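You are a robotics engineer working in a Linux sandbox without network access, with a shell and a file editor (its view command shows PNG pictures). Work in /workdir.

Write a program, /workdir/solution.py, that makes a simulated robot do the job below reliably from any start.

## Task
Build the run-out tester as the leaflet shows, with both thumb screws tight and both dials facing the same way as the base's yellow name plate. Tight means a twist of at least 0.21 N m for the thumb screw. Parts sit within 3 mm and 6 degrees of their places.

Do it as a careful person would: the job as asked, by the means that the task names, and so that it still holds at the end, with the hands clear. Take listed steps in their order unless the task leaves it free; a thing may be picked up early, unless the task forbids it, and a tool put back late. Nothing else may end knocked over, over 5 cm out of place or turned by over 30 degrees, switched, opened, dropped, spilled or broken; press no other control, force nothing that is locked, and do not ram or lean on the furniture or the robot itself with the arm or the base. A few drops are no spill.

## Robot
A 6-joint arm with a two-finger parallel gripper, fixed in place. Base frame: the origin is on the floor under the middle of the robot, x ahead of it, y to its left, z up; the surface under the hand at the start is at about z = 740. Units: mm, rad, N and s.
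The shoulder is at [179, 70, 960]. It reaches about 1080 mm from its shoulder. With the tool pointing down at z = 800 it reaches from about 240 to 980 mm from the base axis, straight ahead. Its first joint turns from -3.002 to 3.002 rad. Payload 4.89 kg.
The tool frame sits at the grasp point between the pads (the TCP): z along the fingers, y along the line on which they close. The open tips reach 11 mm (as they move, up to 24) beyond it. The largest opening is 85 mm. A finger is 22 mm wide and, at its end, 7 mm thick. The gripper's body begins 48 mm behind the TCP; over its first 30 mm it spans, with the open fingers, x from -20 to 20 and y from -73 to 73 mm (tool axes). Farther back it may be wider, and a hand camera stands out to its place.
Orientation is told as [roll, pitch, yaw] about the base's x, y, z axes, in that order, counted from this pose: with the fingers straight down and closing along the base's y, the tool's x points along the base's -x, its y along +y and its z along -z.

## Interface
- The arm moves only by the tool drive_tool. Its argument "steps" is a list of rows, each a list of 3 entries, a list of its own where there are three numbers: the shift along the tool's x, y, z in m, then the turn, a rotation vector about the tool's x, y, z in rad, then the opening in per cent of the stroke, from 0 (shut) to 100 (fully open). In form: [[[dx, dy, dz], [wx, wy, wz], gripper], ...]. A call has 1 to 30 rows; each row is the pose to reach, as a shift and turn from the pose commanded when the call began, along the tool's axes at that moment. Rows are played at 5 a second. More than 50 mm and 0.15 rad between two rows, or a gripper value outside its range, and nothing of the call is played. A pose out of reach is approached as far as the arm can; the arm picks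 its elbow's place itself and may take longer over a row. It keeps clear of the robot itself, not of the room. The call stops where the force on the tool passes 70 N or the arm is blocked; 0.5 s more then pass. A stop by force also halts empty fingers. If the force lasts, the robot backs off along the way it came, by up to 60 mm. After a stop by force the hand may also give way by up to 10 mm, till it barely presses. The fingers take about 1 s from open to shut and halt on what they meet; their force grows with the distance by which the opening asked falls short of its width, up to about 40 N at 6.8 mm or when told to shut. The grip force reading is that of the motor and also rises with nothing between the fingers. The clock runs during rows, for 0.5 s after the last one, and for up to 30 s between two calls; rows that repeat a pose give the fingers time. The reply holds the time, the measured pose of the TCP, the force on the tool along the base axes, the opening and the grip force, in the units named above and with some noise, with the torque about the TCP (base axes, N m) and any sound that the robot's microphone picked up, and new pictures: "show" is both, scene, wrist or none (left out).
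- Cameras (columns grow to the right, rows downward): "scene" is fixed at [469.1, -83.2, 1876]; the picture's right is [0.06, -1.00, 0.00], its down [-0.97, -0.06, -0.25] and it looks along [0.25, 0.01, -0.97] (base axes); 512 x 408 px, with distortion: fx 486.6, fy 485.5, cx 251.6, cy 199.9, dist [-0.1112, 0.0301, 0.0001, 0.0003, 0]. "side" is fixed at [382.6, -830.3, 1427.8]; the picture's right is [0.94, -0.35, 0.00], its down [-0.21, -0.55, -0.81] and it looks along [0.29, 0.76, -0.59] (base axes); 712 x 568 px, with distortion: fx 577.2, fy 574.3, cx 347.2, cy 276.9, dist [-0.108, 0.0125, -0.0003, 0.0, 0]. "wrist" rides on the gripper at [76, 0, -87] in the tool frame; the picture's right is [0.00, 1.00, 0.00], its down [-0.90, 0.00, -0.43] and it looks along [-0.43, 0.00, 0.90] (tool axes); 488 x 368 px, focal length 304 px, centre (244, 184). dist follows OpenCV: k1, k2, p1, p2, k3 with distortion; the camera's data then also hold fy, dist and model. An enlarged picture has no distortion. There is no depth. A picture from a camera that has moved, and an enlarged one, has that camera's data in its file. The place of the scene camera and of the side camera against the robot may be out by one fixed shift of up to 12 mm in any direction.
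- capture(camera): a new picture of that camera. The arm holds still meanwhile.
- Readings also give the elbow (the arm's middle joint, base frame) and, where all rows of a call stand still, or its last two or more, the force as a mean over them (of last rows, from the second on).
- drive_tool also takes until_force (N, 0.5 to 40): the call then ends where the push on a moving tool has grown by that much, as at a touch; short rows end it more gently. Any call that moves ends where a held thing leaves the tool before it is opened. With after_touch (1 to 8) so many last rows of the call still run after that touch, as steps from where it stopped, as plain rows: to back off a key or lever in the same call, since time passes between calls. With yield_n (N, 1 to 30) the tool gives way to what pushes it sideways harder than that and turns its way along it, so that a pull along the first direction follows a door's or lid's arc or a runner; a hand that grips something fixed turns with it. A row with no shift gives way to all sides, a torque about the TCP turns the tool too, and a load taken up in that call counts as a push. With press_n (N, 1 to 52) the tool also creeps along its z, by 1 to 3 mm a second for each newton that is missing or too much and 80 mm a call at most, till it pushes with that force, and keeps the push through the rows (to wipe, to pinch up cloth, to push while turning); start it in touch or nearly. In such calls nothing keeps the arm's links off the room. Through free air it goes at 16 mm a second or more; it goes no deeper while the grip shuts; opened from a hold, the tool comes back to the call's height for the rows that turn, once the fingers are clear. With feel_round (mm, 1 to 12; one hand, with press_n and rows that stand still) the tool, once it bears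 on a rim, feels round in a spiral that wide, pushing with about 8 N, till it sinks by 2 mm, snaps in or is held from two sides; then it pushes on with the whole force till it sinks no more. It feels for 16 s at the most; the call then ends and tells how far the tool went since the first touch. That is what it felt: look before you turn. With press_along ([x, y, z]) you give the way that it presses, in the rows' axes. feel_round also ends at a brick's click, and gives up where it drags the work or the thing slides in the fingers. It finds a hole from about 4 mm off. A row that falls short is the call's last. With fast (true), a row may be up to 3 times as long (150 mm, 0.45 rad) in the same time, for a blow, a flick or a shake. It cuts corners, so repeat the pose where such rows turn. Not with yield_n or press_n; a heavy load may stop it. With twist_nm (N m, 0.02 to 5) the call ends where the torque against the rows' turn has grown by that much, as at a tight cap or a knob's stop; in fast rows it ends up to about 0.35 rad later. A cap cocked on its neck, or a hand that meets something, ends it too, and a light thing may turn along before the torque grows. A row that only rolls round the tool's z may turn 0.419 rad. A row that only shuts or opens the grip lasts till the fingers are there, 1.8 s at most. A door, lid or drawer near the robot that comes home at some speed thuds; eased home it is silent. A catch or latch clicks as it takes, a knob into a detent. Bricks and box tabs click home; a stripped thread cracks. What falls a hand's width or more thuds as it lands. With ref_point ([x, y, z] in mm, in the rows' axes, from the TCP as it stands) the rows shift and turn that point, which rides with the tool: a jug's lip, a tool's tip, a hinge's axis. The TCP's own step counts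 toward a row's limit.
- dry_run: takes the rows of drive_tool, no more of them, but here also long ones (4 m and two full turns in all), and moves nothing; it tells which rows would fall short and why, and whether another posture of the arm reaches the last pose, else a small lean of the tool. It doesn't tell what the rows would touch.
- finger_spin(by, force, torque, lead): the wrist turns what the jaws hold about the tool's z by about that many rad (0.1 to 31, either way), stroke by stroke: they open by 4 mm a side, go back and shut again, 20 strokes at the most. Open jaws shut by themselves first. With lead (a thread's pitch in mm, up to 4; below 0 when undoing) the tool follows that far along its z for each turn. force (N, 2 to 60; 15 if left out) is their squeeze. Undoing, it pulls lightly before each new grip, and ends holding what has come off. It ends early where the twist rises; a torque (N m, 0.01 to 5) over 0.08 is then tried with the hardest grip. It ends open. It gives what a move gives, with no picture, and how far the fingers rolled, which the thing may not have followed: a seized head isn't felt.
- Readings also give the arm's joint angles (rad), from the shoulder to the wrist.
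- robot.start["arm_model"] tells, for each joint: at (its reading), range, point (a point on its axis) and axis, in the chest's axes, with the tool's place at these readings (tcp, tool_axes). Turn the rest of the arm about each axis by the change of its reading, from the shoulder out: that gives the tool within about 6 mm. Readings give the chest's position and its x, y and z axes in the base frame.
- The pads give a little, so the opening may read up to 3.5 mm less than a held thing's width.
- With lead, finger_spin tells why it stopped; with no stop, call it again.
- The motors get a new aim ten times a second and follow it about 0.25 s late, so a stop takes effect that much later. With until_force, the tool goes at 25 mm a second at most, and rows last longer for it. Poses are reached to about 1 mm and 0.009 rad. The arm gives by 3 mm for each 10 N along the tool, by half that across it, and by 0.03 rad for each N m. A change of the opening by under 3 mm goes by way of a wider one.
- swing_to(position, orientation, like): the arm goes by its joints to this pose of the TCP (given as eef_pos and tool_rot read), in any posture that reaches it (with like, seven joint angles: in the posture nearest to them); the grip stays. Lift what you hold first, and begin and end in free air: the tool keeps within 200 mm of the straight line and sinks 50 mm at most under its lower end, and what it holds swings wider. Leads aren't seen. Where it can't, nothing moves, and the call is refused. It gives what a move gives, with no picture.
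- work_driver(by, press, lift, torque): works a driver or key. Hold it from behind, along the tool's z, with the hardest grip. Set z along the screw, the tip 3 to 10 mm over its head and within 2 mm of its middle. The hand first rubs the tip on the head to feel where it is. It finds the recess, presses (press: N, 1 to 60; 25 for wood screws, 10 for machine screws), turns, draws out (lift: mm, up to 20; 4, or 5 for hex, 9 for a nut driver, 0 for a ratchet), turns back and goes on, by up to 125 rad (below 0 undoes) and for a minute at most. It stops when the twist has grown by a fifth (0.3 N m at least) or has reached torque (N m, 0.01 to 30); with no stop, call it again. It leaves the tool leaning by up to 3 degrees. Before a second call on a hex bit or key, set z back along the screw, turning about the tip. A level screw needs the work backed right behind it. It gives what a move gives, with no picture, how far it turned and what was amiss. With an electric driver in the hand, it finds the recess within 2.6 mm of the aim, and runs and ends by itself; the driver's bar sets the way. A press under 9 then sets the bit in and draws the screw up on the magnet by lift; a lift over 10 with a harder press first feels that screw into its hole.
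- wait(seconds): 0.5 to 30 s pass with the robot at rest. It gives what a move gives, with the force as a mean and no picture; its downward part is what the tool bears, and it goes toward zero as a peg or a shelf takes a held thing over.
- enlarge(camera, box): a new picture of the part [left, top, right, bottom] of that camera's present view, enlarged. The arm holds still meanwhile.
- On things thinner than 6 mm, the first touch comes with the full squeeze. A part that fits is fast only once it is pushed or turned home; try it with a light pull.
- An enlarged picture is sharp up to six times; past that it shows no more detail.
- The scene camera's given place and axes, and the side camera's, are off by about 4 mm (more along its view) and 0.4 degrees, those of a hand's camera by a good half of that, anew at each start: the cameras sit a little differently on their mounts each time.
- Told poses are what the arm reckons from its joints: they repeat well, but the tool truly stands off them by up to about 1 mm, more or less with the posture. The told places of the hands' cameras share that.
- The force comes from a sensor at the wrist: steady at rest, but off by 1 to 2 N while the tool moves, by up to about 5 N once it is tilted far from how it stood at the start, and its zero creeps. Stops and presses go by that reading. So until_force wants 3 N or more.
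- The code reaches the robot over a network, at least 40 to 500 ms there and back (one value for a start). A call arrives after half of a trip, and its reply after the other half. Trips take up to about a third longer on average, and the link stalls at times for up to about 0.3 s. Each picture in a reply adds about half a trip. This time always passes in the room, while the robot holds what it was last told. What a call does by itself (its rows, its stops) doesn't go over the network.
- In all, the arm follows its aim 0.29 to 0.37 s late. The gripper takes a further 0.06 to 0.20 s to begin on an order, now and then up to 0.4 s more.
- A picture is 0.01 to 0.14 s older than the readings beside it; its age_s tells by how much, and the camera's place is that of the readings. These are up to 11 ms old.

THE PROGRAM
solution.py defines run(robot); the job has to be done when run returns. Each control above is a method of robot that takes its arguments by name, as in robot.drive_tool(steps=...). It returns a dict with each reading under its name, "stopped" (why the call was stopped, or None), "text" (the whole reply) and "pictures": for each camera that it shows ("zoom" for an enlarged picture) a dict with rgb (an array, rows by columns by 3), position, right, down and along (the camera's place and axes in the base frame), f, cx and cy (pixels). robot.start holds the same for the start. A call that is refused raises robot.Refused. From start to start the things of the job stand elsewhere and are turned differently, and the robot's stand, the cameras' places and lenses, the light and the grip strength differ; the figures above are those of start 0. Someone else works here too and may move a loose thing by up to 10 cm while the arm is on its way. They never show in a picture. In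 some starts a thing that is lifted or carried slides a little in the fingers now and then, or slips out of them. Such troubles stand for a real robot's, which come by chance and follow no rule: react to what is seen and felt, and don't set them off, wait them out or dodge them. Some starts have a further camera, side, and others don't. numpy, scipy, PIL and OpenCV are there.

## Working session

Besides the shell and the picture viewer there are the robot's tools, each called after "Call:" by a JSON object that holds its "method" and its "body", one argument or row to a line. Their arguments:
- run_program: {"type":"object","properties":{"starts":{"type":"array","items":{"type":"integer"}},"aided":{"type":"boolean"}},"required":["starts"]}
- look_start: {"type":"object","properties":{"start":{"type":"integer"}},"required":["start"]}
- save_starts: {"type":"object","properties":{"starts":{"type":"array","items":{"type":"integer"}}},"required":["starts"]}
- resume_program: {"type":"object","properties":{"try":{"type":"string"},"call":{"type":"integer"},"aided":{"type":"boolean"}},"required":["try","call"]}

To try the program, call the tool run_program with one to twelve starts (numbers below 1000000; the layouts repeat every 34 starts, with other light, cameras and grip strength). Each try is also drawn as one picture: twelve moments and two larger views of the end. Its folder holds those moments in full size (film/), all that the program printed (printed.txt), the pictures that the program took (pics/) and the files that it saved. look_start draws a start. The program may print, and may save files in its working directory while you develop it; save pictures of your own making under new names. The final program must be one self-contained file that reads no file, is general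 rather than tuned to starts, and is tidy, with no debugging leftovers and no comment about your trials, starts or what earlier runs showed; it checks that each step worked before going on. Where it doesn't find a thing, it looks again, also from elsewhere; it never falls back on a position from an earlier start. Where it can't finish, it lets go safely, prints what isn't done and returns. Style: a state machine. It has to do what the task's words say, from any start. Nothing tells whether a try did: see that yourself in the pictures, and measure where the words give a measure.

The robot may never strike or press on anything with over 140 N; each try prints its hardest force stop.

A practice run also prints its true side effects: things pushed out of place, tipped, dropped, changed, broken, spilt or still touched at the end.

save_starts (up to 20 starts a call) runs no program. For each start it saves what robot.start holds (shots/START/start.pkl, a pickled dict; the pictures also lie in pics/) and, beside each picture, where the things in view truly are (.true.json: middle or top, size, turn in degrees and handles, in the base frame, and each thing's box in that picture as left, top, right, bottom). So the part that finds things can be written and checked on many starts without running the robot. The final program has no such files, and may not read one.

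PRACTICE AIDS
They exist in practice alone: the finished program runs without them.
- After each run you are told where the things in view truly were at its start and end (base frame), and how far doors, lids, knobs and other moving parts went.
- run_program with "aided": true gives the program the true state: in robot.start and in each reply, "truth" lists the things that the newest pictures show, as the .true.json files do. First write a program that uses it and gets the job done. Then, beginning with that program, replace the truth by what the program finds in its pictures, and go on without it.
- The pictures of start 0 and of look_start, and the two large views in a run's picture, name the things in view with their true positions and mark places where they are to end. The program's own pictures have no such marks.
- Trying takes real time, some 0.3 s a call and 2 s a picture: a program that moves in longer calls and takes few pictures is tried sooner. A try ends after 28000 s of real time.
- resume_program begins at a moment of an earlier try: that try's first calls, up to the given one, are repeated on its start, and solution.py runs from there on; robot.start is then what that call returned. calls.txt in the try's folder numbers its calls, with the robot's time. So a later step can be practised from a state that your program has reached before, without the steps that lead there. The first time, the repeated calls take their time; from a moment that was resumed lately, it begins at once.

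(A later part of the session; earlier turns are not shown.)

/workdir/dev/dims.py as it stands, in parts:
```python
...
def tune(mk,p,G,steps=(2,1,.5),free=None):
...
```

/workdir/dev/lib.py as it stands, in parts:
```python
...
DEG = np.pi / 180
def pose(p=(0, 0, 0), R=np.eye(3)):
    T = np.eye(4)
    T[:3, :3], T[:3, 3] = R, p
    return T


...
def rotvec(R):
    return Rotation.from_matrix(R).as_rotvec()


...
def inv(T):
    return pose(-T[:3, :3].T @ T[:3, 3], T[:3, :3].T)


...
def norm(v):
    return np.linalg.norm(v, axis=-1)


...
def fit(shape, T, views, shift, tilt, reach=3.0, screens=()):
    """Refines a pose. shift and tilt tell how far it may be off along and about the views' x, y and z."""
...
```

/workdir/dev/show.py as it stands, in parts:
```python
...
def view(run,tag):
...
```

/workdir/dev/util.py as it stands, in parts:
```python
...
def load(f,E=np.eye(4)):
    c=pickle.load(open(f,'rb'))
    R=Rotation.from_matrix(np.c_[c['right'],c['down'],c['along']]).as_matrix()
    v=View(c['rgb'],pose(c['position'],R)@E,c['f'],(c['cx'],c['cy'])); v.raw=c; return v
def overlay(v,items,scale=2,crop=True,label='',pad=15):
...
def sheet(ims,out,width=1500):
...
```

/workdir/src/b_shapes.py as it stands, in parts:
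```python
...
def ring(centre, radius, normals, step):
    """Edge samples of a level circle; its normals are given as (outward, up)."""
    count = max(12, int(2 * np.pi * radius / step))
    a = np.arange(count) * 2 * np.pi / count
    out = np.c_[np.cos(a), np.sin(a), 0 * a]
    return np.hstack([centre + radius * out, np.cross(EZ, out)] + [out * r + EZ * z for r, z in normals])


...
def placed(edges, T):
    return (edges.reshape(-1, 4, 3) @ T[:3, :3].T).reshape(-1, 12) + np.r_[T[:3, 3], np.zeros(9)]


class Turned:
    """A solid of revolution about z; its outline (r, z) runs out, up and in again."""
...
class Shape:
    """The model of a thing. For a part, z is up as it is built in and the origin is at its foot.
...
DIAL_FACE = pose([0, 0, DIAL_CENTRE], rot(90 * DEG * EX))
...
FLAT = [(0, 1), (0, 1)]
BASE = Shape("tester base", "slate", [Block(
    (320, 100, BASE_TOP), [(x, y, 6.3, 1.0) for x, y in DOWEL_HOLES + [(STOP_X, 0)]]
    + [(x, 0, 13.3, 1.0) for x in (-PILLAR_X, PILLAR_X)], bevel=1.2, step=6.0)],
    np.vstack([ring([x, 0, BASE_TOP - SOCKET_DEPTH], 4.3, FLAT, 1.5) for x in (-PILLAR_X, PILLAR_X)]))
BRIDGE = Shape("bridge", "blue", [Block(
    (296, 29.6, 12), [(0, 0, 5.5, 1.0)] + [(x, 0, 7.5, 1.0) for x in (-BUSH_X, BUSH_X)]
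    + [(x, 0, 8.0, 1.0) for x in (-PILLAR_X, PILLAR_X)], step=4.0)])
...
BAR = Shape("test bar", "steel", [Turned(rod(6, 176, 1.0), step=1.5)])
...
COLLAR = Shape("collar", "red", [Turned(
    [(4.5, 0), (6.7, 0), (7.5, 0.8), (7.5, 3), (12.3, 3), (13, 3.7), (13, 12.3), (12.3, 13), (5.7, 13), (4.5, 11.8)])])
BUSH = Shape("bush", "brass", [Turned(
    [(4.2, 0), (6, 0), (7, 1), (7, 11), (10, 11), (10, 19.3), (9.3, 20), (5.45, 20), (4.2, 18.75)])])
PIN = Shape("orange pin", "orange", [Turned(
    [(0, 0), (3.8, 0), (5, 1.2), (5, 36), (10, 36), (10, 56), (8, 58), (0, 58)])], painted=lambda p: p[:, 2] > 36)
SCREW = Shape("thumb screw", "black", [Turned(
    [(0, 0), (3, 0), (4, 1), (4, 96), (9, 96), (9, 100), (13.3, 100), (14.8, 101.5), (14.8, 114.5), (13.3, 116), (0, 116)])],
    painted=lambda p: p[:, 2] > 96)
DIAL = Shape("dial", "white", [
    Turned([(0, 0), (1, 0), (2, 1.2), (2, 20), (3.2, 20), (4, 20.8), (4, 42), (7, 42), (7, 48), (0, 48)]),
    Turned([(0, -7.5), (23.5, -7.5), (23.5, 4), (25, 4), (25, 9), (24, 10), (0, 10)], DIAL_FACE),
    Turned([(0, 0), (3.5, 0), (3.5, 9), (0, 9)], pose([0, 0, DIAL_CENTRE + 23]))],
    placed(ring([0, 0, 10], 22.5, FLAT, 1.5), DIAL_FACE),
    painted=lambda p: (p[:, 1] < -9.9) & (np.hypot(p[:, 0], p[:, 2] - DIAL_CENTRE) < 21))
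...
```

View /tmp/a.png

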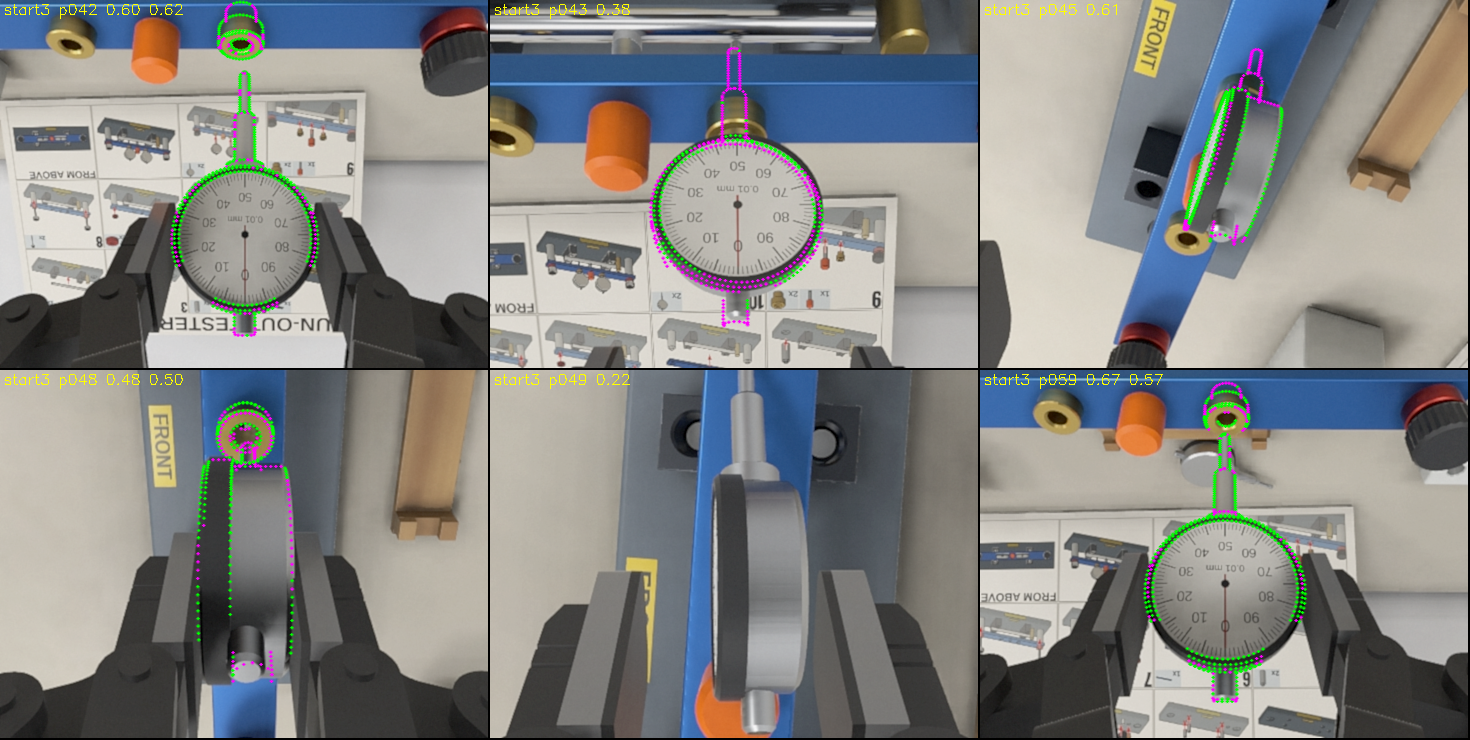

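```bash
cd /workdir && cat src/c_vision.py; cat dev/dims.py dev/util.py dev/plan0.py; nproc
```

```text
# ---------------------------------------------------------------- fitting models to pictures

SIGHT_STEPS = np.r_[0.8, 1.6, 2.5, 3.5, np.arange(5, 30, 2.0), np.arange(30, 125, 4.0)]


def sample(image, uv):
    """Values of an image at picture coordinates, whose whole numbers are the pixels' corners."""
    flat = (uv.reshape(-1, 2) - 0.5).astype(np.float32)
    grid = np.pad(flat, ((0, -len(flat) % 512 + 512), (0, 0))).reshape(-1, 512, 2)
    values = cv2.remap(image, grid, None, cv2.INTER_LINEAR, borderMode=cv2.BORDER_REPLICATE)
    return values.reshape(-1, *image.shape[2:])[:len(flat)].reshape(*uv.shape[:-1], *image.shape[2:])


class View:
    """A pinhole picture, its camera's pose, and the things (shape, pose) that may hide others in it."""

    def __init__(self, rgb, T, f, centre, screens=()):
        self.rgb, self.T, self.f, self.centre = rgb, T, f, np.asarray(centre, float)
        self.size = np.array(rgb.shape[1::-1])
        self.screens = list(screens)

    @property
    def eye(self):
        return self.T[:3, 3]

    def project(self, points):
        c = (points - self.eye) @ self.T[:3, :3]
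        depth = np.maximum(c[..., 2], 1e-3)
        return c[..., :2] / depth[..., None] * self.f + self.centre, depth

    def on_level(self, uv, z):
        """The points of height z that are seen at these picture coordinates."""
        xy = (np.asarray(uv, float) - self.centre) / self.f
        rays = np.concatenate([xy, np.ones_like(xy[..., :1])], -1) @ self.T[:3, :3].T
        return self.eye + rays * (z - self.eye[2]) / rays[..., 2:]

    def cover(self, hulls, grow=0):
        """The mask of the pixels that convex bodies cover, grown by so many pixels."""
        mask = np.zeros(self.size[::-1], np.uint8)
        for points in hulls:
            uv, depth = self.project(points)
            if (depth > 10).sum() > 2:
                corners = cv2.convexHull(np.clip(uv[depth > 10], -2e4, 2e4).astype(np.int32))
                cv2.fillConvexPoly(mask, corners, 1)
                if grow:
                    cv2.polylines(mask, [corners], True, int(grow > 0), 2 * abs(grow))
        return mask > 0

    def frames(self, uv, margin=2):
        return np.all((uv > margin) & (uv < self.size - margin), -1)

    @cached_property
    def slopes(self):
        """Gradients of the three colours along u and v, in units of the picture's grain or of a soft shadow."""
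        image = cv2.GaussianBlur(self.rgb.astype(np.float32), (0, 0), 0.8)
        level = np.sqrt(cv2.blur(image.mean(2), (3, 3)) + 30)[..., None]
        du, dv = (cv2.Scharr(image, -1, *d) / (32 * level) for d in ((1, 0), (0, 1)))
        size = np.sqrt((du[::3, ::3] ** 2).sum(2))
        grain = np.clip(np.median(size[size > 0]) if size.any() else 0, 0.06, 0.1)
        return du / grain, dv / grain

    def unhidden(self, points, shape, T, screens=()):
        """Which points of a thing the camera can see."""
        seen, sights = self.frames(self.project(points)[0]), unit(self.eye - points)
        rays = points[seen, None] + sights[seen, None] * SIGHT_STEPS[:, None]
        seen[seen] = ~shape.inside(apply(inv(T), rays)).any(1)
        for other, where in [*self.screens, *screens]:
            offsets = apply(where, other.middle) - points
            along = (offsets * sights).sum(1)
            behind = seen & (norm(offsets - along[:, None] * sights) < other.radius) & (along > -other.radius)
            if behind.any():
                steps = along[behind, None] + np.linspace(-1, 1, 60) * other.radius
                steps = np.clip(steps, 0.8, norm(self.eye - points[behind])[:, None])
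                rays = points[behind, None] + sights[behind, None] * steps[..., None]
                seen[behind] = ~other.inside(apply(inv(where), rays)).any(1)
        return seen

    def outline(self, shape, T, screens=()):
        """The visible edge samples of a thing: points and their normals in the picture."""
        points, tangents = shape.edges(apply(inv(T), self.eye))
        points, tangents = apply(T, points), tangents @ T[:3, :3].T
        uv, depth = self.project(points)
        along = (self.project(points + 0.1 * tangents)[0] - uv) * depth[:, None] / (0.1 * self.f)
        keep = self.unhidden(points, shape, T, screens) & (norm(along) > 0.2)
        return points[keep], unit(along[keep])[:, ::-1] * [1, -1]


class Probe:
    """The edges that a picture holds across the outline of a thing."""

    def __init__(self, view, shape, T, reach, screens=()):
        self.view = view
        points, self.normals = view.outline(shape, T, screens)
        self.local = apply(inv(T), points)
        self.uv, depth = view.project(points)
        self.pixel = depth / view.f
        half = int(np.clip(reach / np.median(self.pixel) if len(points) else 0, 4, 60))
        steps = np.arange(-half, half + 1.0)
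        at = self.uv[:, None] + steps[:, None] * self.normals[:, None]
        du, dv = (sample(s, at) for s in view.slopes)
        nu, nv = self.normals.T[..., None, None]
        across = norm(du * nu + dv * nv)
        strength = (across - 1.5 * norm(dv * nu - du * nv))[:, 1:-1] * view.frames(at[:, 1:-1])
        a, b, c = across[:, :-2], across[:, 1:-1], across[:, 2:]
        peaks = np.where((b >= a) & (b > c), np.clip(strength - 2, 0, None), 0)
        best = np.argsort(-peaks, 1)[:, :8]
        offsets = steps[1:-1] + 0.5 * (a - c) / np.minimum(a - 2 * b + c, -1e-6)
        self.offsets = np.take_along_axis(offsets, best, 1)
        peaks = np.take_along_axis(peaks, best, 1)
        self.weights = peaks / (peaks + 3)

    def match(self, T, blur):
        """For each sample: its point, the way across its edge, how far off the edge is, and the trust in that."""
        view, points = self.view, apply(T, self.local)
        uv, depth = view.project(points)
        misses = (self.offsets - ((uv - self.uv) * self.normals).sum(1)[:, None]) * self.pixel[:, None]
        width = np.maximum(blur, 0.7 * self.pixel)
        w = self.weights * np.exp(-0.5 * (misses / width[:, None]) ** 2)
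        total = w.sum(1)
        across = np.c_[self.normals, -((uv - view.centre) * self.normals).sum(1) / view.f] @ view.T[:3, :3].T
        return points, across, (w * misses).sum(1) / (total + 1e-9), total / (total + 0.15) / width ** 2

    def support(self, T):
        """For each sample, how well the picture bears it out, from 0 to 1."""
        uv = self.view.project(apply(T, self.local))[0]
        misses = self.offsets - ((uv - self.uv) * self.normals).sum(1)[:, None]
        width = np.maximum(0.3 / self.pixel, 0.9)[:, None]
        return (np.sqrt(self.weights) * np.exp(-0.5 * (misses / width) ** 2)).max(1, initial=0)


@dataclass
class Fit:
    T: np.ndarray
    score: float
    samples: int


def fit(shape, T, views, shift, tilt, reach=3.0, screens=()):
    """Refines a pose. shift and tilt tell how far it may be off along and about the views' x, y and z."""
    prior = np.diag(np.r_[np.broadcast_to(tilt, 3), np.broadcast_to(shift, 3)] ** -2.0) * 6
    start, first = T, apply(T, shape.middle)
    for blurs in ((reach, reach * 0.7, reach * 0.5, reach * 0.35), (reach * 0.3, reach * 0.2, 0.3), (0.25, 0.2, 0.2)):
        probes = [Probe(v, shape, T, 2.5 * blurs[0], screens) for v in views]
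        for blur in np.repeat(blurs, 2):
            middle = apply(T, shape.middle)
            points, across, misses, trust = map(np.concatenate, zip(*(p.match(T, max(blur, 0.2)) for p in probes)))
            J = np.c_[np.cross(points - middle, across), across]
            drift = np.r_[rotvec(T[:3, :3] @ start[:3, :3].T), middle - first]
            H = J.T @ (J * trust[:, None]) + prior
            if shape.round:
                H[:3, :3] += 1e6 * np.outer(T[:3, 2], T[:3, 2])
            step = np.linalg.solve(H, J.T @ (trust * misses) - prior @ drift)
            T = shifted(turned_about(T, middle, rot(step[:3])), step[3:])
    support = np.concatenate([p.support(T) for p in probes])
    return Fit(T, support.sum() / (len(support) + 5), len(support))


def fit_mount(things, reach=4.0):
    """Fits the error of a camera's given pose together with the things (shape, pose, views, free) that it saw.

    free tells whether a thing's pose is unknown; it stays upright. The views are corrected in place.
    Returns the correction, in the camera's own frame, and the fits.
    """
    error, poses = np.eye(4), [T for _, T, _, _ in things]
    size = 6 + 4 * len(things)
    prior = np.diag(np.r_[[0.006] * 3, [3.0] * 3, np.ravel([[1, 50, 50, 50] if t[3] else [1e-4] * 4 for t in things])] ** -2.0)
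    for blurs in ((reach, reach * 0.7, reach * 0.5), (reach * 0.4, reach * 0.25, 0.6), (0.5, 0.4, 0.3), (0.3, 0.25, 0.2)):
        probes = [[Probe(v, shape, T, 2.5 * blurs[0]) for v in views] for (shape, _, views, _), T in zip(things, poses)]
        for blur in np.repeat(blurs, 3):
            H, g = prior.copy(), np.zeros(size)
            g[:6] = -prior[:6, :6] @ np.r_[rotvec(error[:3, :3]), error[:3, 3]]
            for i, T in enumerate(poses):
                for probe in probes[i]:
                    points, across, misses, trust = probe.match(T, blur)
                    R = probe.view.T[:3, :3]
                    J = np.zeros((len(points), size))
                    J[:, :6] = -np.c_[np.cross(points - probe.view.eye, across) @ R, across @ R]
                    J[:, 6 + 4 * i:10 + 4 * i] = np.c_[np.cross(points - T[:3, 3], across)[:, 2], across]
                    trust = trust / max(len(points), 100) * 10
                    H += J.T @ (J * trust[:, None])
                    g += J.T @ (trust * misses)
            step = np.linalg.solve(H, g)
            change = pose(step[3:6], rot(step[:3]))
            error = error @ change
            for view in {v for _, _, views, _ in things for v in views}:
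                view.T = view.T @ change
            poses = [shifted(turned_about(T, T[:3, 3], rot(s[0] * EZ)), s[1:]) for T, s in zip(poses, step[6:].reshape(-1, 4))]
    supports = [np.concatenate([p.support(T) for p in group]) for group, T in zip(probes, poses)]
    return error, [Fit(T, s.sum() / (len(s) + 5), len(s)) for T, s in zip(poses, supports)]
from show import *
def groups(shape,runs,least=0.3,most=7,built=None):
    out=[]
    for run in runs:
        c=[]
        for f in sorted(glob.glob(f'/workdir/runs/{run}/views/*.pkl'))[7:]:
            d=pickle.load(open(f,'rb'))
            if d.get('scene'): continue
            w=View(np.zeros((368,488,3),np.uint8),d['T'],d['f'],d['centre'])
            for n,T,b,_ in d['things']:
                if n==shape.name:
                    uv,dep=w.project(apply(T,shape.points)); s=(w.frames(uv)&(dep>10)).mean()
                    if s>least: c.append((s*d['f']/dep.mean(),os.path.basename(f)[:-4],T))
        c.sort(key=lambda x:-x[0]); c=c[:most]
        if len(c)>1:
            vs=[view(run,t) for _,t,_ in c]
            for v in vs: v.screens+=[(t.shape,t.T if t is not v.part or v.d['in_hand'] is None else v.d['tool']@v.d['in_hand']) for t in v.things if t.shape is not shape]
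            out.append([vs,c[0][2]])
    return out
def tune(mk,p,G,steps=(2,1,.5),free=None):
    p=np.array(p,float)
    def ev(p,reach=1.5):
        S=mk(p); fs=[fit(S,T,vs,(3,3,.01),LEVEL_TURN,reach) for vs,T in G]; return np.mean([f.score for f in fs]),fs
    best,fs=ev(p,5.)
    for g,f in zip(G,fs): g[1]=f.T
    for step in steps:
        for i in free or range(len(p)):
            for s in (1,-1):
                while True:
                    q=p.copy(); q[i]+=s*step; sc,fs=ev(q,max(1.5,1.5*step))
                    if sc>best+.002:
                        p,best=q,sc
                        for g,f in zip(G,fs): g[1]=f.T
                    else: break
        print(p,round(best,3),flush=True)
    return p
import pickle,glob,json,os,sys,time
sys.path.insert(0,'/workdir/dev')
from lib import *
np.set_printoptions(precision=2,suppress=True,linewidth=160)
def load(f,E=np.eye(4)):
    c=pickle.load(open(f,'rb'))
    R=Rotation.from_matrix(np.c_[c['right'],c['down'],c['along']]).as_matrix()
    v=View(c['rgb'],pose(c['position'],R)@E,c['f'],(c['cx'],c['cy'])); v.raw=c; return v
def overlay(v,items,scale=2,crop=True,label='',pad=15):
    im=cv2.resize(v.rgb,None,fx=scale,fy=scale,interpolation=cv2.INTER_CUBIC); al=[]
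    for shape,T in items:
        p=Probe(v,shape,T,1); s=p.support(T); al.append(p.uv)
        for (u,w),k in zip(p.uv*scale,s): cv2.circle(im,(int(u*8-4),int(w*8-4)),8,(0,255,0) if k>.4 else (255,0,255),-1,cv2.LINE_AA,3)
    al=np.vstack(al)
    if crop and len(al):
        lo=np.maximum((al.min(0)-pad)*scale,0).astype(int); hi=((al.max(0)+pad)*scale).astype(int); im=im[lo[1]:hi[1],lo[0]:hi[0]].copy()
    cv2.putText(im,label,(3,12),0,.45,(255,255,0),1); return im
def sheet(ims,out,width=1500):
    rows=[[]];x=0
    for m in ims:
        if x+m.shape[1]>width and rows[-1]: rows.append([]);x=0
        rows[-1].append(m);x+=m.shape[1]+2
    W=np.zeros((sum(max(m.shape[0] for m in r)+2 for r in rows),max(sum(m.shape[1]+2 for m in r) for r in rows),3),np.uint8);y=0
    for r in rows:
        x=0
        for m in r: W[y:y+m.shape[0],x:x+m.shape[1]]=m;x+=m.shape[1]+2
        y+=max(m.shape[0] for m in r)+2
    cv2.imwrite(out,W[...,::-1])
"""offline helper: job=offline(run,state)"""
from util import *
import lib,types
src=open('/workdir/dev/hooks.py').read()
exec(src[src.index('_SH = '):src.index('STATES = ')])
def offline(run,state):
    r=types.SimpleNamespace(start=pickle.load(open('/workdir/shots/0/start.pkl','rb')))
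    j=Job(r); s=pickle.load(open(glob.glob(f'/workdir/runs/{run}/states/{state}*')[0],'rb')); _restore(j,s); j.arm.q=s['q']; j.arm.T=j.arm.goal
    return j
2
```

```bash
cd /workdir && cat src/d_survey.py
```

```text
# ---------------------------------------------------------------- finding things on the table

TABLE_Z = 740.0
MAP_X, MAP_Y, MAP_PIXEL = (300.0, 1160.0), (-780.0, 620.0), 0.7
TABLE_COLOUR = np.array([180.0, 171.0, 152.0])
BEARINGS = 12
LEVEL, LEVEL_TURN = (2, 2, 0.01), (1e-4, 1e-4, 0.03)


def to_pixels(picture, points):
    """Where points show in a fixed camera's whole picture, with its lens distortion."""
    d = points - picture["position"]
    xy = np.stack([d @ picture["right"], d @ picture["down"]], -1) / (d @ picture["along"])[..., None]
    k1, k2 = picture.get("dist", (0, 0))[:2]
    r2 = (xy ** 2).sum(-1, keepdims=True)
    return xy * (1 + k1 * r2 + k2 * r2 ** 2) * [picture["f"], picture.get("fy", picture["f"])] + [picture["cx"], picture["cy"]]


def view_of(picture):
    axes = Rotation.from_matrix(np.c_[picture["right"], picture["down"], picture["along"]]).as_matrix()
    return View(picture["rgb"], pose(picture["position"], axes), picture["f"], (picture["cx"], picture["cy"]))


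def table_grid(step):
    xs, ys = np.arange(MAP_X[1], MAP_X[0], -step) - step / 2, np.arange(MAP_Y[1], MAP_Y[0], -step) - step / 2
    return np.stack(np.broadcast_arrays(xs[:, None], ys, TABLE_Z), -1)


def tile_boxes(picture):
    """Boxes of a fixed camera's picture that, enlarged, cover the table at the map's scale."""
    size = np.array(picture["rgb"].shape[1::-1])
    uv = to_pixels(picture, table_grid(10.0)[3:-3, 3:-3].reshape(-1, 3))
    uv = uv[np.all((uv > 0) & (uv < size), 1)]
    box = size * MAP_PIXEL * picture["f"] / (picture["position"][2] - TABLE_Z)
    corners = product(*(spaced(a, max(a, b - s), s - 8) for a, b, s in zip(uv.min(0), uv.max(0), box)))
    return [[int(c) for c in (*at, *(at + box))] for at in np.array(list(corners))
            if np.all((uv > at + 4) & (uv < at + box - 4), 1).sum() > 10]


def stitch(whole, tiles):
    """One view, looking straight down from the camera's place, with the table's colour made standard."""
    grid = table_grid(MAP_PIXEL)
    total, weight = np.zeros(grid.shape, np.float32), np.zeros(grid.shape[:2], np.float32)
    for tile in tiles:
        uv = tile.project(grid[::8, ::8])[0]
        rows, columns = np.nonzero(tile.frames(uv))
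        if len(rows):
            inner = grid[8 * rows, 8 * columns]
            gain = np.median((sample(whole["rgb"], to_pixels(whole, inner)) + 1.0) / (sample(tile.rgb, uv[rows, columns]) + 1.0), 0)
            area = np.s_[max(8 * rows.min() - 8, 0):8 * rows.max() + 8, max(8 * columns.min() - 8, 0):8 * columns.max() + 8]
            uv = tile.project(grid[area])[0]
            w = np.clip(np.minimum(uv, tile.size - uv).min(-1) - 1, 0, 30) ** 3
            total[area] += sample(tile.rgb, uv) * gain * w[..., None]
            weight[area] += w
    rgb = total / np.maximum(weight, 1e-6)[..., None]
    middle = (weight > 0) & (abs(grid[..., 0] - 680) < 220) & (abs(grid[..., 1] + 60) < 400)
    rgb = (rgb * TABLE_COLOUR / np.median(rgb[middle], 0)).astype(np.float32)
    eye = np.asarray(whole["position"], float)
    centre = (MAP_Y[1] - eye[1]) / MAP_PIXEL, (MAP_X[1] - eye[0]) / MAP_PIXEL
    return View(rgb, pose(eye, np.c_[-EY, -EX, -EZ]), (eye[2] - TABLE_Z) / MAP_PIXEL, centre)


def in_standard_colours(view, things, gain):
    """A hand camera's view with the table's colour made standard, and the gain that did it; gain is a first guess."""
    bare = ~view.cover([h for t in things for h in t.shape.hulls(t.T)] + [h for s, T in view.screens for h in s.hulls(T)], 6)
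    if gain is not None:
        bare &= colour_masks((view.rgb * gain).astype(np.float32))["table"]
    if bare.mean() > 0.05 or gain is None:
        gain = TABLE_COLOUR / np.median(view.rgb[bare], 0)
    return View((view.rgb * gain).astype(np.float32), view.T, view.f, view.centre, view.screens), gain


def colour_masks(rgb):
    """Which pixels have which of the things' colours, once the table's colour is standard."""
    h, s, v = cv2.split(cv2.cvtColor(cv2.GaussianBlur(rgb, (0, 0), 0.8), cv2.COLOR_RGB2HSV))
    beige = (h > 25) & (h < 60) & (s > 0.095) & (s < 0.27)
    return {"black": (v < 90) & (v > 3) & (s < 0.55) & ~(beige & (v > 72)),
            "red": ((h < 12) | (h > 345)) & (s > 0.5) & (v > 45),
            "orange": (h > 12) & (h < 34) & (s > 0.72) & (v > 140),
            "brass": (h > 34) & (h < 60) & (s > 0.38) & (v > 55),
            "wood": (h > 18) & (h < 38) & (s > 0.36) & (s < 0.75) & (v > 70),
            "blue": (h > 200) & (h < 235) & (s > 0.5) & (v > 45),
            "slate": (h > 180) & (h < 250) & (s > 0.07) & (s < 0.42) & (v > 50) & (v < 160),
            "white": (s < 0.1) & (v > 175),
            "steel": ((s < 0.085) | (h > 90) & (h < 300) & (s < 0.2)) & (v > 40),
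            "table": beige & (v > 72)}


class Responses:
    """For each of a few bearings, how near each pixel of a view is to an edge of that bearing."""

    def __init__(self, view, spread):
        self.view = view
        du, dv = view.slopes
        uu, vv, uv = (du * du).sum(2), (dv * dv).sum(2), (du * dv).sum(2)
        size, angle = np.sqrt(uu + vv), 0.5 * np.arctan2(2 * uv, uu - vv)
        grid = np.stack(np.meshgrid(*(np.arange(n) + 0.5 for n in view.size)), -1)
        across = np.stack([np.cos(angle), np.sin(angle)], -1)
        crest = (size >= sample(size, grid + across)) & (size >= sample(size, grid - across))
        self.edges = np.where(crest, np.clip((size - 2.5) / 5, 0, 1), 0).astype(np.float32)
        self.angle, self.spread = angle, spread
        self.maps = np.zeros((BEARINGS, *size.shape), np.float32)
        self.refresh(np.s_[:, :])

    def refresh(self, area):
        for k in range(BEARINGS):
            aligned = self.edges[area] * np.cos(self.angle[area] - k * np.pi / BEARINGS) ** 10
            near = cv2.GaussianBlur(aligned.astype(np.float32), (0, 0), self.spread) * 2.5 * self.spread
            self.maps[k][area] = np.minimum(near, 1)

    def forget(self, mask):
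        """Takes the edges under a mask out."""
        if mask.any():
            x, y, w, h = cv2.boundingRect(mask.astype(np.uint8))
            self.edges[mask] = 0
            self.refresh(np.s_[max(y - 12, 0):y + h + 12, max(x - 12, 0):x + w + 12])

    def scores(self, shape, T, shifts, screens=()):
        """How well the thing's outline meets edges, for each of these shifts of it."""
        view = self.view
        points, normals = view.outline(shape, T, screens)
        every = len(points) // 160 + 1
        points, normals = points[::every], normals[::every]
        middle = apply(T, shape.middle)
        moves = np.rint(view.project(middle + shifts)[0] - view.project(middle)[0]).astype(int)
        at = np.floor(view.project(points)[0]).astype(int) + moves[:, None]
        u, v = np.clip(at[..., 0], 0, view.size[0] - 1), np.clip(at[..., 1], 0, view.size[1] - 1)
        k = np.rint(np.arctan2(normals[:, 1], normals[:, 0]) / np.pi * BEARINGS).astype(int) % BEARINGS
        return self.maps[k, v, u].sum(1) / (len(points) + 8)


def search(shape, poses, responses, radius, step, count=3, screens=()):
    """The best few of these poses, each at its best level shift."""
    shifts, found = level_shifts(radius, step), []
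    for T in poses:
        scores = np.mean([r.scores(shape, T, shifts, screens) for r in responses], 0)
        found.append(Fit(shifted(T, shifts[scores.argmax()]), scores.max(), 0))
    return sorted(found, key=lambda f: -f.score)[:count]


def lying(pitch):
    return rot((90 - pitch) * DEG * EY)


UPRIGHT, UPTURNED = np.eye(3), rot(np.pi * EX)

# The ways in which a thing comes to rest: its rotation, the turns about the vertical
# that differ, their step, and how much better than the usual way this one must fit.
RESTS = {
    BASE: [(UPRIGHT, 360, 1.5, 0)], BRIDGE: [(UPRIGHT, 180, 1.5, 0)], CRADLE: [(UPRIGHT, 180, 3, 0)],
    SCREW_RACK: [(UPRIGHT, 360, 2, 0)], PIN_RACK: [(UPRIGHT, 360, 2, 0)],
    VEE: [(UPRIGHT, 180, 6, 0), (lying(0), 360, 8, 0.05), (UPTURNED, 180, 8, 0.2), (rot(90 * DEG * EX), 360, 8, 0.1)],
    DOWEL: [(UPRIGHT, 1, 1, 0), (lying(0), 180, 8, 0)],
    BAR: [(lying(0), 180, 1.5, 0)],
    STOP: [(UPRIGHT, 1, 1, 0), (lying(0), 360, 6, 0), (UPTURNED, 1, 1, 0.1)],
    PILLAR: [(UPRIGHT, 1, 1, 0), (lying(0), 360, 5, 0)],
    COLLAR: [(UPRIGHT, 1, 1, 0), (lying(0), 360, 12, 0.03), (UPTURNED, 1, 1, 0.05)],
    BUSH: [(UPRIGHT, 1, 1, 0), (lying(0), 360, 12, 0.03), (lying(16), 360, 12, 0.03), (UPTURNED, 1, 1, 0.05)],
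    PIN: [(UPRIGHT, 1, 1, 0), (lying(8), 360, 6, 0), (lying(0), 360, 6, 0), (UPTURNED, 1, 1, 0.05)],
    SCREW: [(lying(6), 360, 3, 0), (UPTURNED, 1, 1, 0.1)],
    DIAL: [(rot(-90 * DEG * EX), 360, 3, 0), (rot(90 * DEG * EX), 360, 4, 0.1)],
}


@dataclass
class Find:
    """A pose that a picture suggests for a thing. The handicap of its way of resting is taken off the score."""
    T: np.ndarray
    score: float
    handicap: float


def resting(shape, R, at, level):
    """The pose with this rotation whose middle is over a point and whose lowest point is at a level."""
    middle = R @ shape.middle
    return pose([at[0] - middle[0], at[1] - middle[1], level - (shape.points @ R[2]).min()], R)


def grown(mask, pixels):
    disc = cv2.getStructuringElement(cv2.MORPH_ELLIPSE, (2 * abs(pixels) + 1,) * 2)
    return (cv2.dilate if pixels > 0 else cv2.erode)(mask.astype(np.uint8), disc) > 0


def blobs(mask, least):
    """The pixel coordinates of each patch of a mask that has at least that many pixels, largest first."""
    _, labels, stats, _ = cv2.connectedComponentsWithStats(mask.astype(np.uint8))
    found = [np.argwhere(labels[y:y + h, x:x + w] == i)[:, ::-1] + [x + 0.5, y + 0.5]
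             for i, (x, y, w, h, area) in enumerate(stats) if i and area >= least]
    return sorted(found, key=len, reverse=True)


def level_shifts(radius, step):
    line = np.arange(-np.floor(radius / step), np.floor(radius / step) + 1) * step
    return np.array([(x, y, 0) for x, y in product(line, line) if np.hypot(x, y) <= radius])


class Chart:
    """A view from above, in standard colours, and what the things found in it so far explain."""

    def __init__(self, view):
        self.pixel = view.project(view.on_level(view.size / 2, TABLE_Z + 10))[1] / view.f
        self.view, self.masks, self.responses = view, colour_masks(view.rgb), Responses(view, max(1.2, 0.5 / self.pixel))
        self.explained = grown(~view.rgb.any(2), 3)
        for shape, T in view.screens:
            self.explained |= view.cover(shape.hulls(T), 5)
        self.responses.forget(self.explained)
        self.things, self.evidence, self.accounts = [], {}, {}

    def table_outline(self):
        uv = np.vstack(blobs(grown(self.masks["table"] & ~self.explained, -4), 20000))
        return self.view.on_level(cv2.convexHull(uv.astype(np.float32))[:, 0], TABLE_Z)

    def keep_to(self, table):
        self.explained |= ~self.view.cover([table])

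    def explain(self, thing):
        """Takes a thing out of the view, but for what lies on top of a flat one."""
        view, shape, T = self.view, thing.shape, thing.T
        mask = view.cover(shape.hulls(T), round(2.8 / self.pixel))
        if shape in DECKS:
            block = shape.solids[0]
            own = [ring([x, y, block.size[2]], r + c, [], 3.0)[:, :3] for x, y, r, c in block.holes]
            own = view.cover([apply(T, points) for points in own + [NAME_PLATE] * (shape is BASE)], round(1.5 / self.pixel))
            own |= self.masks[shape.colour] | self.masks["steel"] & (shape.colour == "white")
            mask &= own | ~view.cover([apply(T, block.hulls[0][1::2])], -2)
        self.explained |= mask
        self.responses.forget(grown(mask, -2) | mask & ~grown(~self.explained & ~self.masks["table"], 3))
        self.things.append(thing)
        self.evidence = {}

    def patches(self, colour, least):
        mask = self.masks[colour] & ~self.explained
        return blobs(grown(grown(grown(mask, 1), -2), 1), least)

    def tints(self, shape, T):
        """Points of a thing that show its colour, and its bare ones. Steel mirrors the table but where it faces up."""
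        points, normals = apply(T, shape.points), shape.normals @ T[:3, :3].T
        facing, up = (unit(self.view.eye - points) * normals).sum(1) > 0.3, normals[:, 2] > 0.6
        groups = {shape.colour: shape.painted & (up if shape.colour == "steel" else True), "any": ~shape.painted & up}
        return {colour: np.random.default_rng(0).permutation(points[facing & group])[:120]
                for colour, group in groups.items() if (facing & group).any()}

    def likeness(self, tints, shifts):
        """How far the points have their colours, from -1 to 1, for each of these shifts."""
        view, table, scores = self.view, self.masks["table"], []
        for colour, points in tints.items():
            if colour not in self.evidence:
                signs = np.where(self.masks.get(colour, ~table), 1, np.where(table, -1, -0.4)) * ~self.explained
                self.evidence[colour] = cv2.GaussianBlur(signs.astype(np.float32), (0, 0), 1.0)
            middle = points.mean(0)
            at = view.project(points)[0] + (view.project(middle + shifts)[0] - view.project(middle)[0])[:, None]
            scores.append(sample(self.evidence[colour], at).mean(1))
        return np.mean(scores or [np.zeros(len(shifts))], 0)

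    def levels(self, uv):
        """The heights on which a thing that shows at these pixels may rest."""
        found = [TABLE_Z]
        for deck in (t for t in self.things if t.shape in DECKS):
            top = deck.T[2, 3] + DECKS[deck.shape]
            local = apply(inv(deck.T), self.view.on_level(uv, top + 8))
            if np.all(abs(local[:, :2]) < deck.shape.high[:2] + 6, 1).mean() > 0.25:
                found.append(top)
        return found

    def guesses(self, shape, uv):
        """Poses of a shape that put its colour on a patch, the likeliest first, each with its kind of rest."""
        found = []
        rotations = [(kind, rot(a * DEG * EZ) @ R) for kind, (R, span, step, _) in enumerate(RESTS[shape])
                     for a in np.arange(0, span, step)]
        for level, (kind, R) in product(self.levels(uv), rotations):
            T = resting(shape, R, self.view.on_level(uv.mean(0), level), level)
            tints = self.tints(shape, T)
            if shape.colour in tints:
                points = tints[shape.colour]
                patch = self.view.on_level(uv, points[:, 2].mean()) - points.mean(0)
                excess = norm(patch - patch.mean(0)).max() - norm(points - points.mean(0)).max()
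                shifts = patch.mean(0) + level_shifts(3 + abs(excess), max(1.2, abs(excess) / 9))
                if excess > 15:
                    shifts = np.vstack([shifts, patch[::len(patch) // 500 + 1]])
                scores = self.likeness(tints, shifts)
                found.append((scores.max(), shifted(T, shifts[scores.argmax()]), kind))
        return sorted(found, key=lambda f: -f[0])

    def rating(self, shape, T, shifts=np.zeros((1, 3))):
        return 0.7 * self.responses.scores(shape, T, shifts) + 0.3 * self.likeness(self.tints(shape, T), shifts)

    def explain_patch(self, shape, uv):
        """The poses of a shape that best account for a patch of its colour, one for each likely kind of rest."""
        guesses, shifts = self.guesses(shape, uv), level_shifts(5.0, np.clip(1.5 * self.pixel, 0.5, 0.7))
        rated, best = [], {}
        for rank, (likeness, T, kind) in enumerate(guesses):
            if (rank < 150 or RESTS[shape][kind][1] == 1) and likeness > max(guesses[0][0] - 0.35, -0.2):
                scores = self.rating(shape, T, shifts) - RESTS[shape][kind][3]
                rated.append((scores.max(), shifted(T, shifts[scores.argmax()]), kind))
        rated.sort(key=lambda r: -r[0])
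        for rank, (score, T, kind) in enumerate(rated):
            if rank < (8 if shape.radius > 80 else 3) or kind not in best and score > rated[0][0] - 0.15:
                fitted, handicap = fit(shape, T, [self.view], (3, 3, 0.01), (1e-4, 1e-4, 0.05), 2.0).T, RESTS[shape][kind][3]
                options = [Find(T, score, handicap), Find(fitted, self.rating(shape, fitted)[0] + 0.01 - handicap, handicap)]
                best[kind] = max(options + [best.get(kind, options[0])], key=lambda f: f.score)
        return list(best.values())

    def find(self, shape, least_score):
        """The places that a shape may have in what is left of the view, the likeliest first."""
        least, most = PATCH_AREAS[shape]
        found = []
        for uv in [p for p in self.patches(shape.colour, least / self.pixel ** 2) if len(p) * self.pixel ** 2 < most][:14]:
            key = shape, len(uv), *uv[0]
            if key not in self.accounts:
                self.accounts[key] = self.explain_patch(shape, uv)
            found += self.accounts[key]
        return sorted((f for f in found if f.score > least_score), key=lambda f: -f.score)

    def find_leaflet(self):
        """The leaflet is where the edges are densest; it leans away from the robot."""
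        near_paper = cv2.blur(self.masks["table"].astype(np.float32), (101, 101))
        density = cv2.blur(self.responses.edges * near_paper, (401, 201))
        at = self.view.on_level(np.unravel_index(density.argmax(), density.shape)[::-1], TABLE_Z + 100)
        poses = [pose([at[0] - 60, at[1], TABLE_Z], rot(a * DEG * EZ) @ rot(lean * DEG * EY))
                 for a, lean in product(np.arange(-20, 20.1, 1.0), (-4, 0, 4))]
        rough = search(LEAFLET, poses, [Responses(self.view, 3.5)], 140, 3.5, 6)
        return max((fit(LEAFLET, f.T, [self.view], (5, 5, 1), (1e-4, 0.05, 0.03), 5.0) for f in rough), key=lambda f: f.score)


# Flat things on which others may lie, with the height of their tops.
DECKS = {BASE: BASE_TOP, BRIDGE: 12.0, CRADLE: 10.0, SCREW_RACK: 52.0, PIN_RACK: 28.0}
# The least and the most area of its colour that a thing may show, merged with others or partly hidden.
PATCH_AREAS = {BASE: (8000, 60000), BRIDGE: (1200, 15000), SCREW_RACK: (4000, 25000), PIN_RACK: (5000, 25000),
               CRADLE: (500, 9000), DIAL: (400, 3500), VEE: (500, 9000), SCREW: (200, 6000), COLLAR: (90, 2000),
               PIN: (90, 2000), STOP: (100, 3000), BUSH: (80, 3000), PILLAR: (100, 4000), BAR: (120, 4000), DOWEL: (20, 1200)}


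def fit_leaning(shape, T, views):
    """The pose of a thing that may lie on or against others, from its pose as the first view has it."""
    middle, responses = apply(T, shape.middle), [Responses(v, 0.6 * v.f / norm(v.eye - apply(T, shape.middle))) for v in views]
    sight, step = unit(views[0].eye - middle), min(2.5 / shape.radius, 6 * DEG)
    rises = np.arange(max(TABLE_Z - apply(T, shape.points)[:, 2].min() - 1, -55), 55, 0.8)
    shifts = (level_shifts(1.7, 0.8)[:, None] + rises[:, None] * sight / sight[2]).reshape(-1, 3)
    tilts = level_shifts(26 * DEG, step)
    if shape.round and abs(T[2, 2]) < 0.7:
        tilts = np.outer(np.arange(-30 * DEG, 30 * DEG, step / 2), unit(np.cross(EZ, T[:3, 2])))
    elif shape is BRIDGE:
        tilts = np.outer(np.arange(-8 * DEG, 8 * DEG, step / 2), T[:3, 1])
    found = []
    for tilt in tilts:
        P = turned_about(T, middle, rot(tilt))
        scores = np.mean([r.scores(shape, P, shifts) for r in responses], 0)
        scores[apply(P, shape.points)[:, 2].min() + shifts[:, 2] < TABLE_Z - 2.5] = 0
        found.append((scores.max(), shifted(P, shifts[scores.argmax()])))
    return max((fit(shape, P, views, 3, 0.1, 2.0) for _, P in sorted(found, key=lambda f: -f[0])[:5]), key=lambda f: f.score)


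def is_supported(shape, T, screens):
    """Whether a thing can rest in a tilted or raised pose: it touches another, and sinks into nothing."""
    points = apply(T, shape.points)
    touches, sinks = ([other.inside(apply(inv(P), points), grow).any() for other, P in screens] for grow in (3.5, -3.0))
    return any(touches) and not any(sinks) and points[:, 2].min() > TABLE_Z - 2


def likeliest_pose(shape, finds, views):
    """Which of the poses that the first view suggests, or which leaning one near them, all the views bear out best."""
    fits = [fit(shape, f.T, views, LEVEL, LEVEL_TURN, 1.5) for f in finds]
    plain = max(zip(fits, finds), key=lambda pair: pair[0].score - pair[1].handicap)[0]
    leaning = fit_leaning(shape, plain.T, views)
    raised = abs(apply(leaning.T, shape.points) - apply(plain.T, shape.points))[:, 2].max()
    doubt = 0.05 if raised > 3 and is_supported(shape, leaning.T, views[0].screens) else 0.22
    return leaning.T if leaning.score > plain.score + doubt else plain.T
```

```bash
cd /workdir/dev && cat > /tmp/t.py <<'E'
from dims import *
run='012_start3'
fits=pickle.load(open(f'/workdir/runs/{run}/fits.pkl','rb'))
def grp(tags,name):
    vs=[view(run,'p%03d'%t) for t in tags]
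    T=[T for n,T,s,views,who in fits if n==name and views[-1][0]=='p%03d'%tags[0]][0]
    return [vs,T]
G=[grp([40,38,39],'dial'),grp([54,52,53],'dial'),grp([57,56],'dial')]
def mk(p):
    tip,r1,h1,r2,h2,r3,h3,back,rb,f0,f1,rf,rk,hk,yo,ri=p
    return Shape("dial","white",[Turned([(0,tip),(1,tip),(r1,tip+1.2),(r1,h1),(r2-.8,h1),(r2,h1+.8),(r2,h2),(r3,h2),(r3,h3),(0,h3)]),
      Turned([(0,back),(rb,back),(rb,f0),(rf,f0),(rf,f1-1),(rf-1,f1),(0,f1)],DIAL_FACE),Turned([(0,0),(rk,0),(rk,hk),(0,hk)],pose([0,yo,93]))],placed(ring([0,0,f1],ri,FLAT,1.5),DIAL_FACE))
p=tune(mk,[0,2,20,4,42,7,48,-7.5,23.5,4,10,25,3.5,9,0,22.5],G,(1,.5,.25),free=[0,1,2,3,4,5,7,8,9,10,11,12,13,15])
ims=[overlay(v,[(mk(p),T)],1,True) for vs,T in G for v in vs]
sheet(ims,'/tmp/a.png')
E
PYTHONPATH=. python3 /tmp/t.py
```

```text
Traceback (most recent call last):
  File "/tmp/t.py", line 1, in <module>
    from dims import *
  File "/workdir/dev/dims.py", line 1, in <module>
    from show import *
  File "/workdir/dev/show.py", line 2, in <module>
    from util import *
  File "/workdir/dev/util.py", line 3, in <module>
    from lib import *
  File "/workdir/dev/lib.py", line 12, in <module>
    import cv2
ModuleNotFoundError: No module named 'cv2'
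```

View /tmp/a.png

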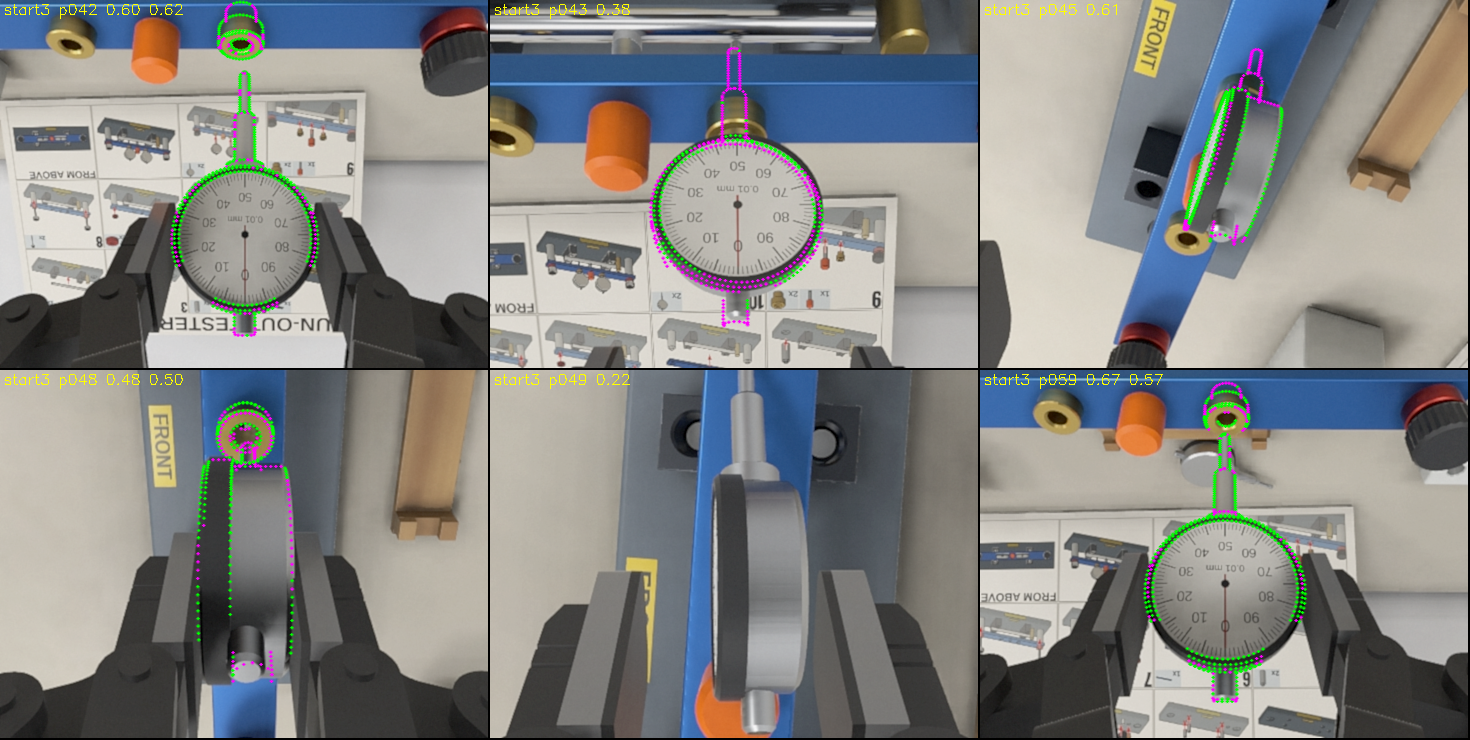

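```bash
cd /workdir/dev && echo $PYTHONPATH && cp /tmp/t.py t8.py && time python3 t8.py
```

```text
[-1.   0.  20.   4.  42.   7.  48.  -6.5 23.5  4.  10.  25.   3.5  9.   0.  22.5] 0.55
[-0.5  0.  20.   4.  42.   7.  48.  -6.5 23.5  4.  10.5 25.   3.5  9.   0.  22.5] 0.555
[-0.5   0.   20.25  4.   42.    7.   48.   -6.5  23.5   4.25 10.5  25.    3.5   9.    0.   22.75] 0.588
real	0m33.680s
user	0m29.005s
sys	0m0.122s
```

View /tmp/a.png

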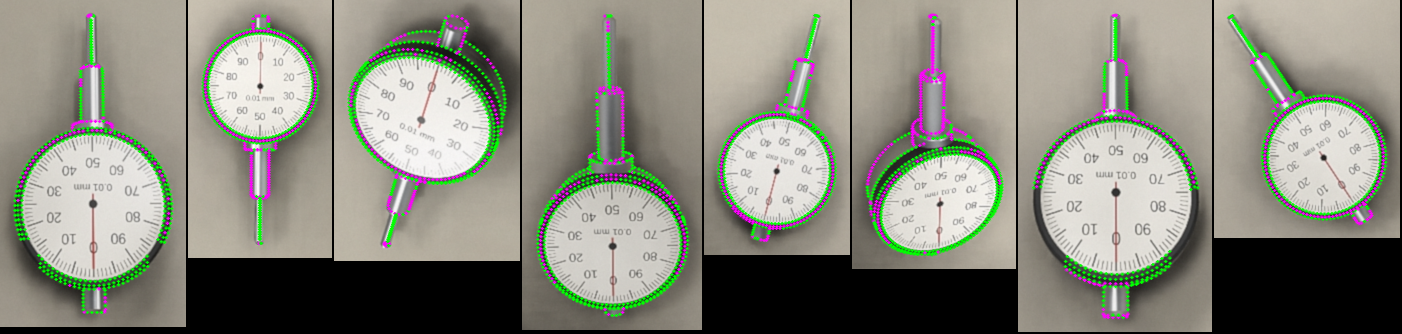

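```bash
cd /workdir/dev && cat > t8.py <<'E'
from dims import *
run='012_start3'
fits=pickle.load(open(f'/workdir/runs/{run}/fits.pkl','rb'))
def last(tag,name): return [T for n,T,s,views,who in fits if n==name and views[-1][0]=='p%03d'%tag][-1]
ims=[]
# seated dial from 4 views
vs=[view(run,'p%03d'%t) for t in (43,44,45,46)]
for v in vs: v.screens+=[(t.shape,t.T) for t in v.things if t.shape is not DIAL]
f=fit(DIAL,last(45,'dial'),vs,3,0.05,2.0); base=[t for t in vs[0].things if t.shape is BASE][0]
print(f.score,(inv(base.T)@f.T)[:3,3],rotvec((inv(base.T)@f.T)[:3,:3])/DEG, base.T[:3,3])
for t in vs[0].things:
    if t.built and t.shape in (BUSH,BRIDGE,PIN,SCREW,COLLAR,BAR):
        ws=[view(run,'p%03d'%k) for k in (43,44,45,46,42,41,37,35,32,30,59) if t.shape is not DIAL]
        for w in ws: w.screens+=[(u.shape,u.T if u is not w.part or w.d['in_hand'] is None else w.d['tool']@w.d['in_hand']) for u in w.things if norm(u.middle-t.middle)>3]
        g=fit(t.shape,t.T,ws,3,1e-4,3.0); print(t.shape.name,'%.2f'%g.score,g.samples,(inv(base.T)@g.T)[:3,3])
ims=[overlay(v,[(DIAL,f.T)],2,True) for v in vs[:3]]
v=view(run,'p049'); ims.append(cv2.resize(v.rgb[:,120:380],None,fx=2,fy=2,interpolation=cv2.INTER_CUBIC))
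sheet(ims,'/tmp/a.png',1900)
E
python3 t8.py
```

```text
0.5050161291293804 [-37.09   3.58  67.14] [ 0.39 -0.05  0.63] [695.15  59.16 740.42]
bridge 0.50 1443 [ 2.01  1.02 84.49]
thumb screw 0.44 348 [-133.29    0.71   11.5 ]
thumb screw 0.47 66 [135.99   0.99  12.81]
collar 0.64 109 [136.65   1.8   94.22]
collar 0.54 320 [-132.8     0.17   93.72]
orange pin 0.41 1019 [ 1.49  1.88 63.8 ]
bush 0.47 996 [-36.76   0.87  87.15]
bush 0.44 893 [40.3   1.61 86.36]
test bar 0.74 275 [-87.4   -0.43  57.94]
```

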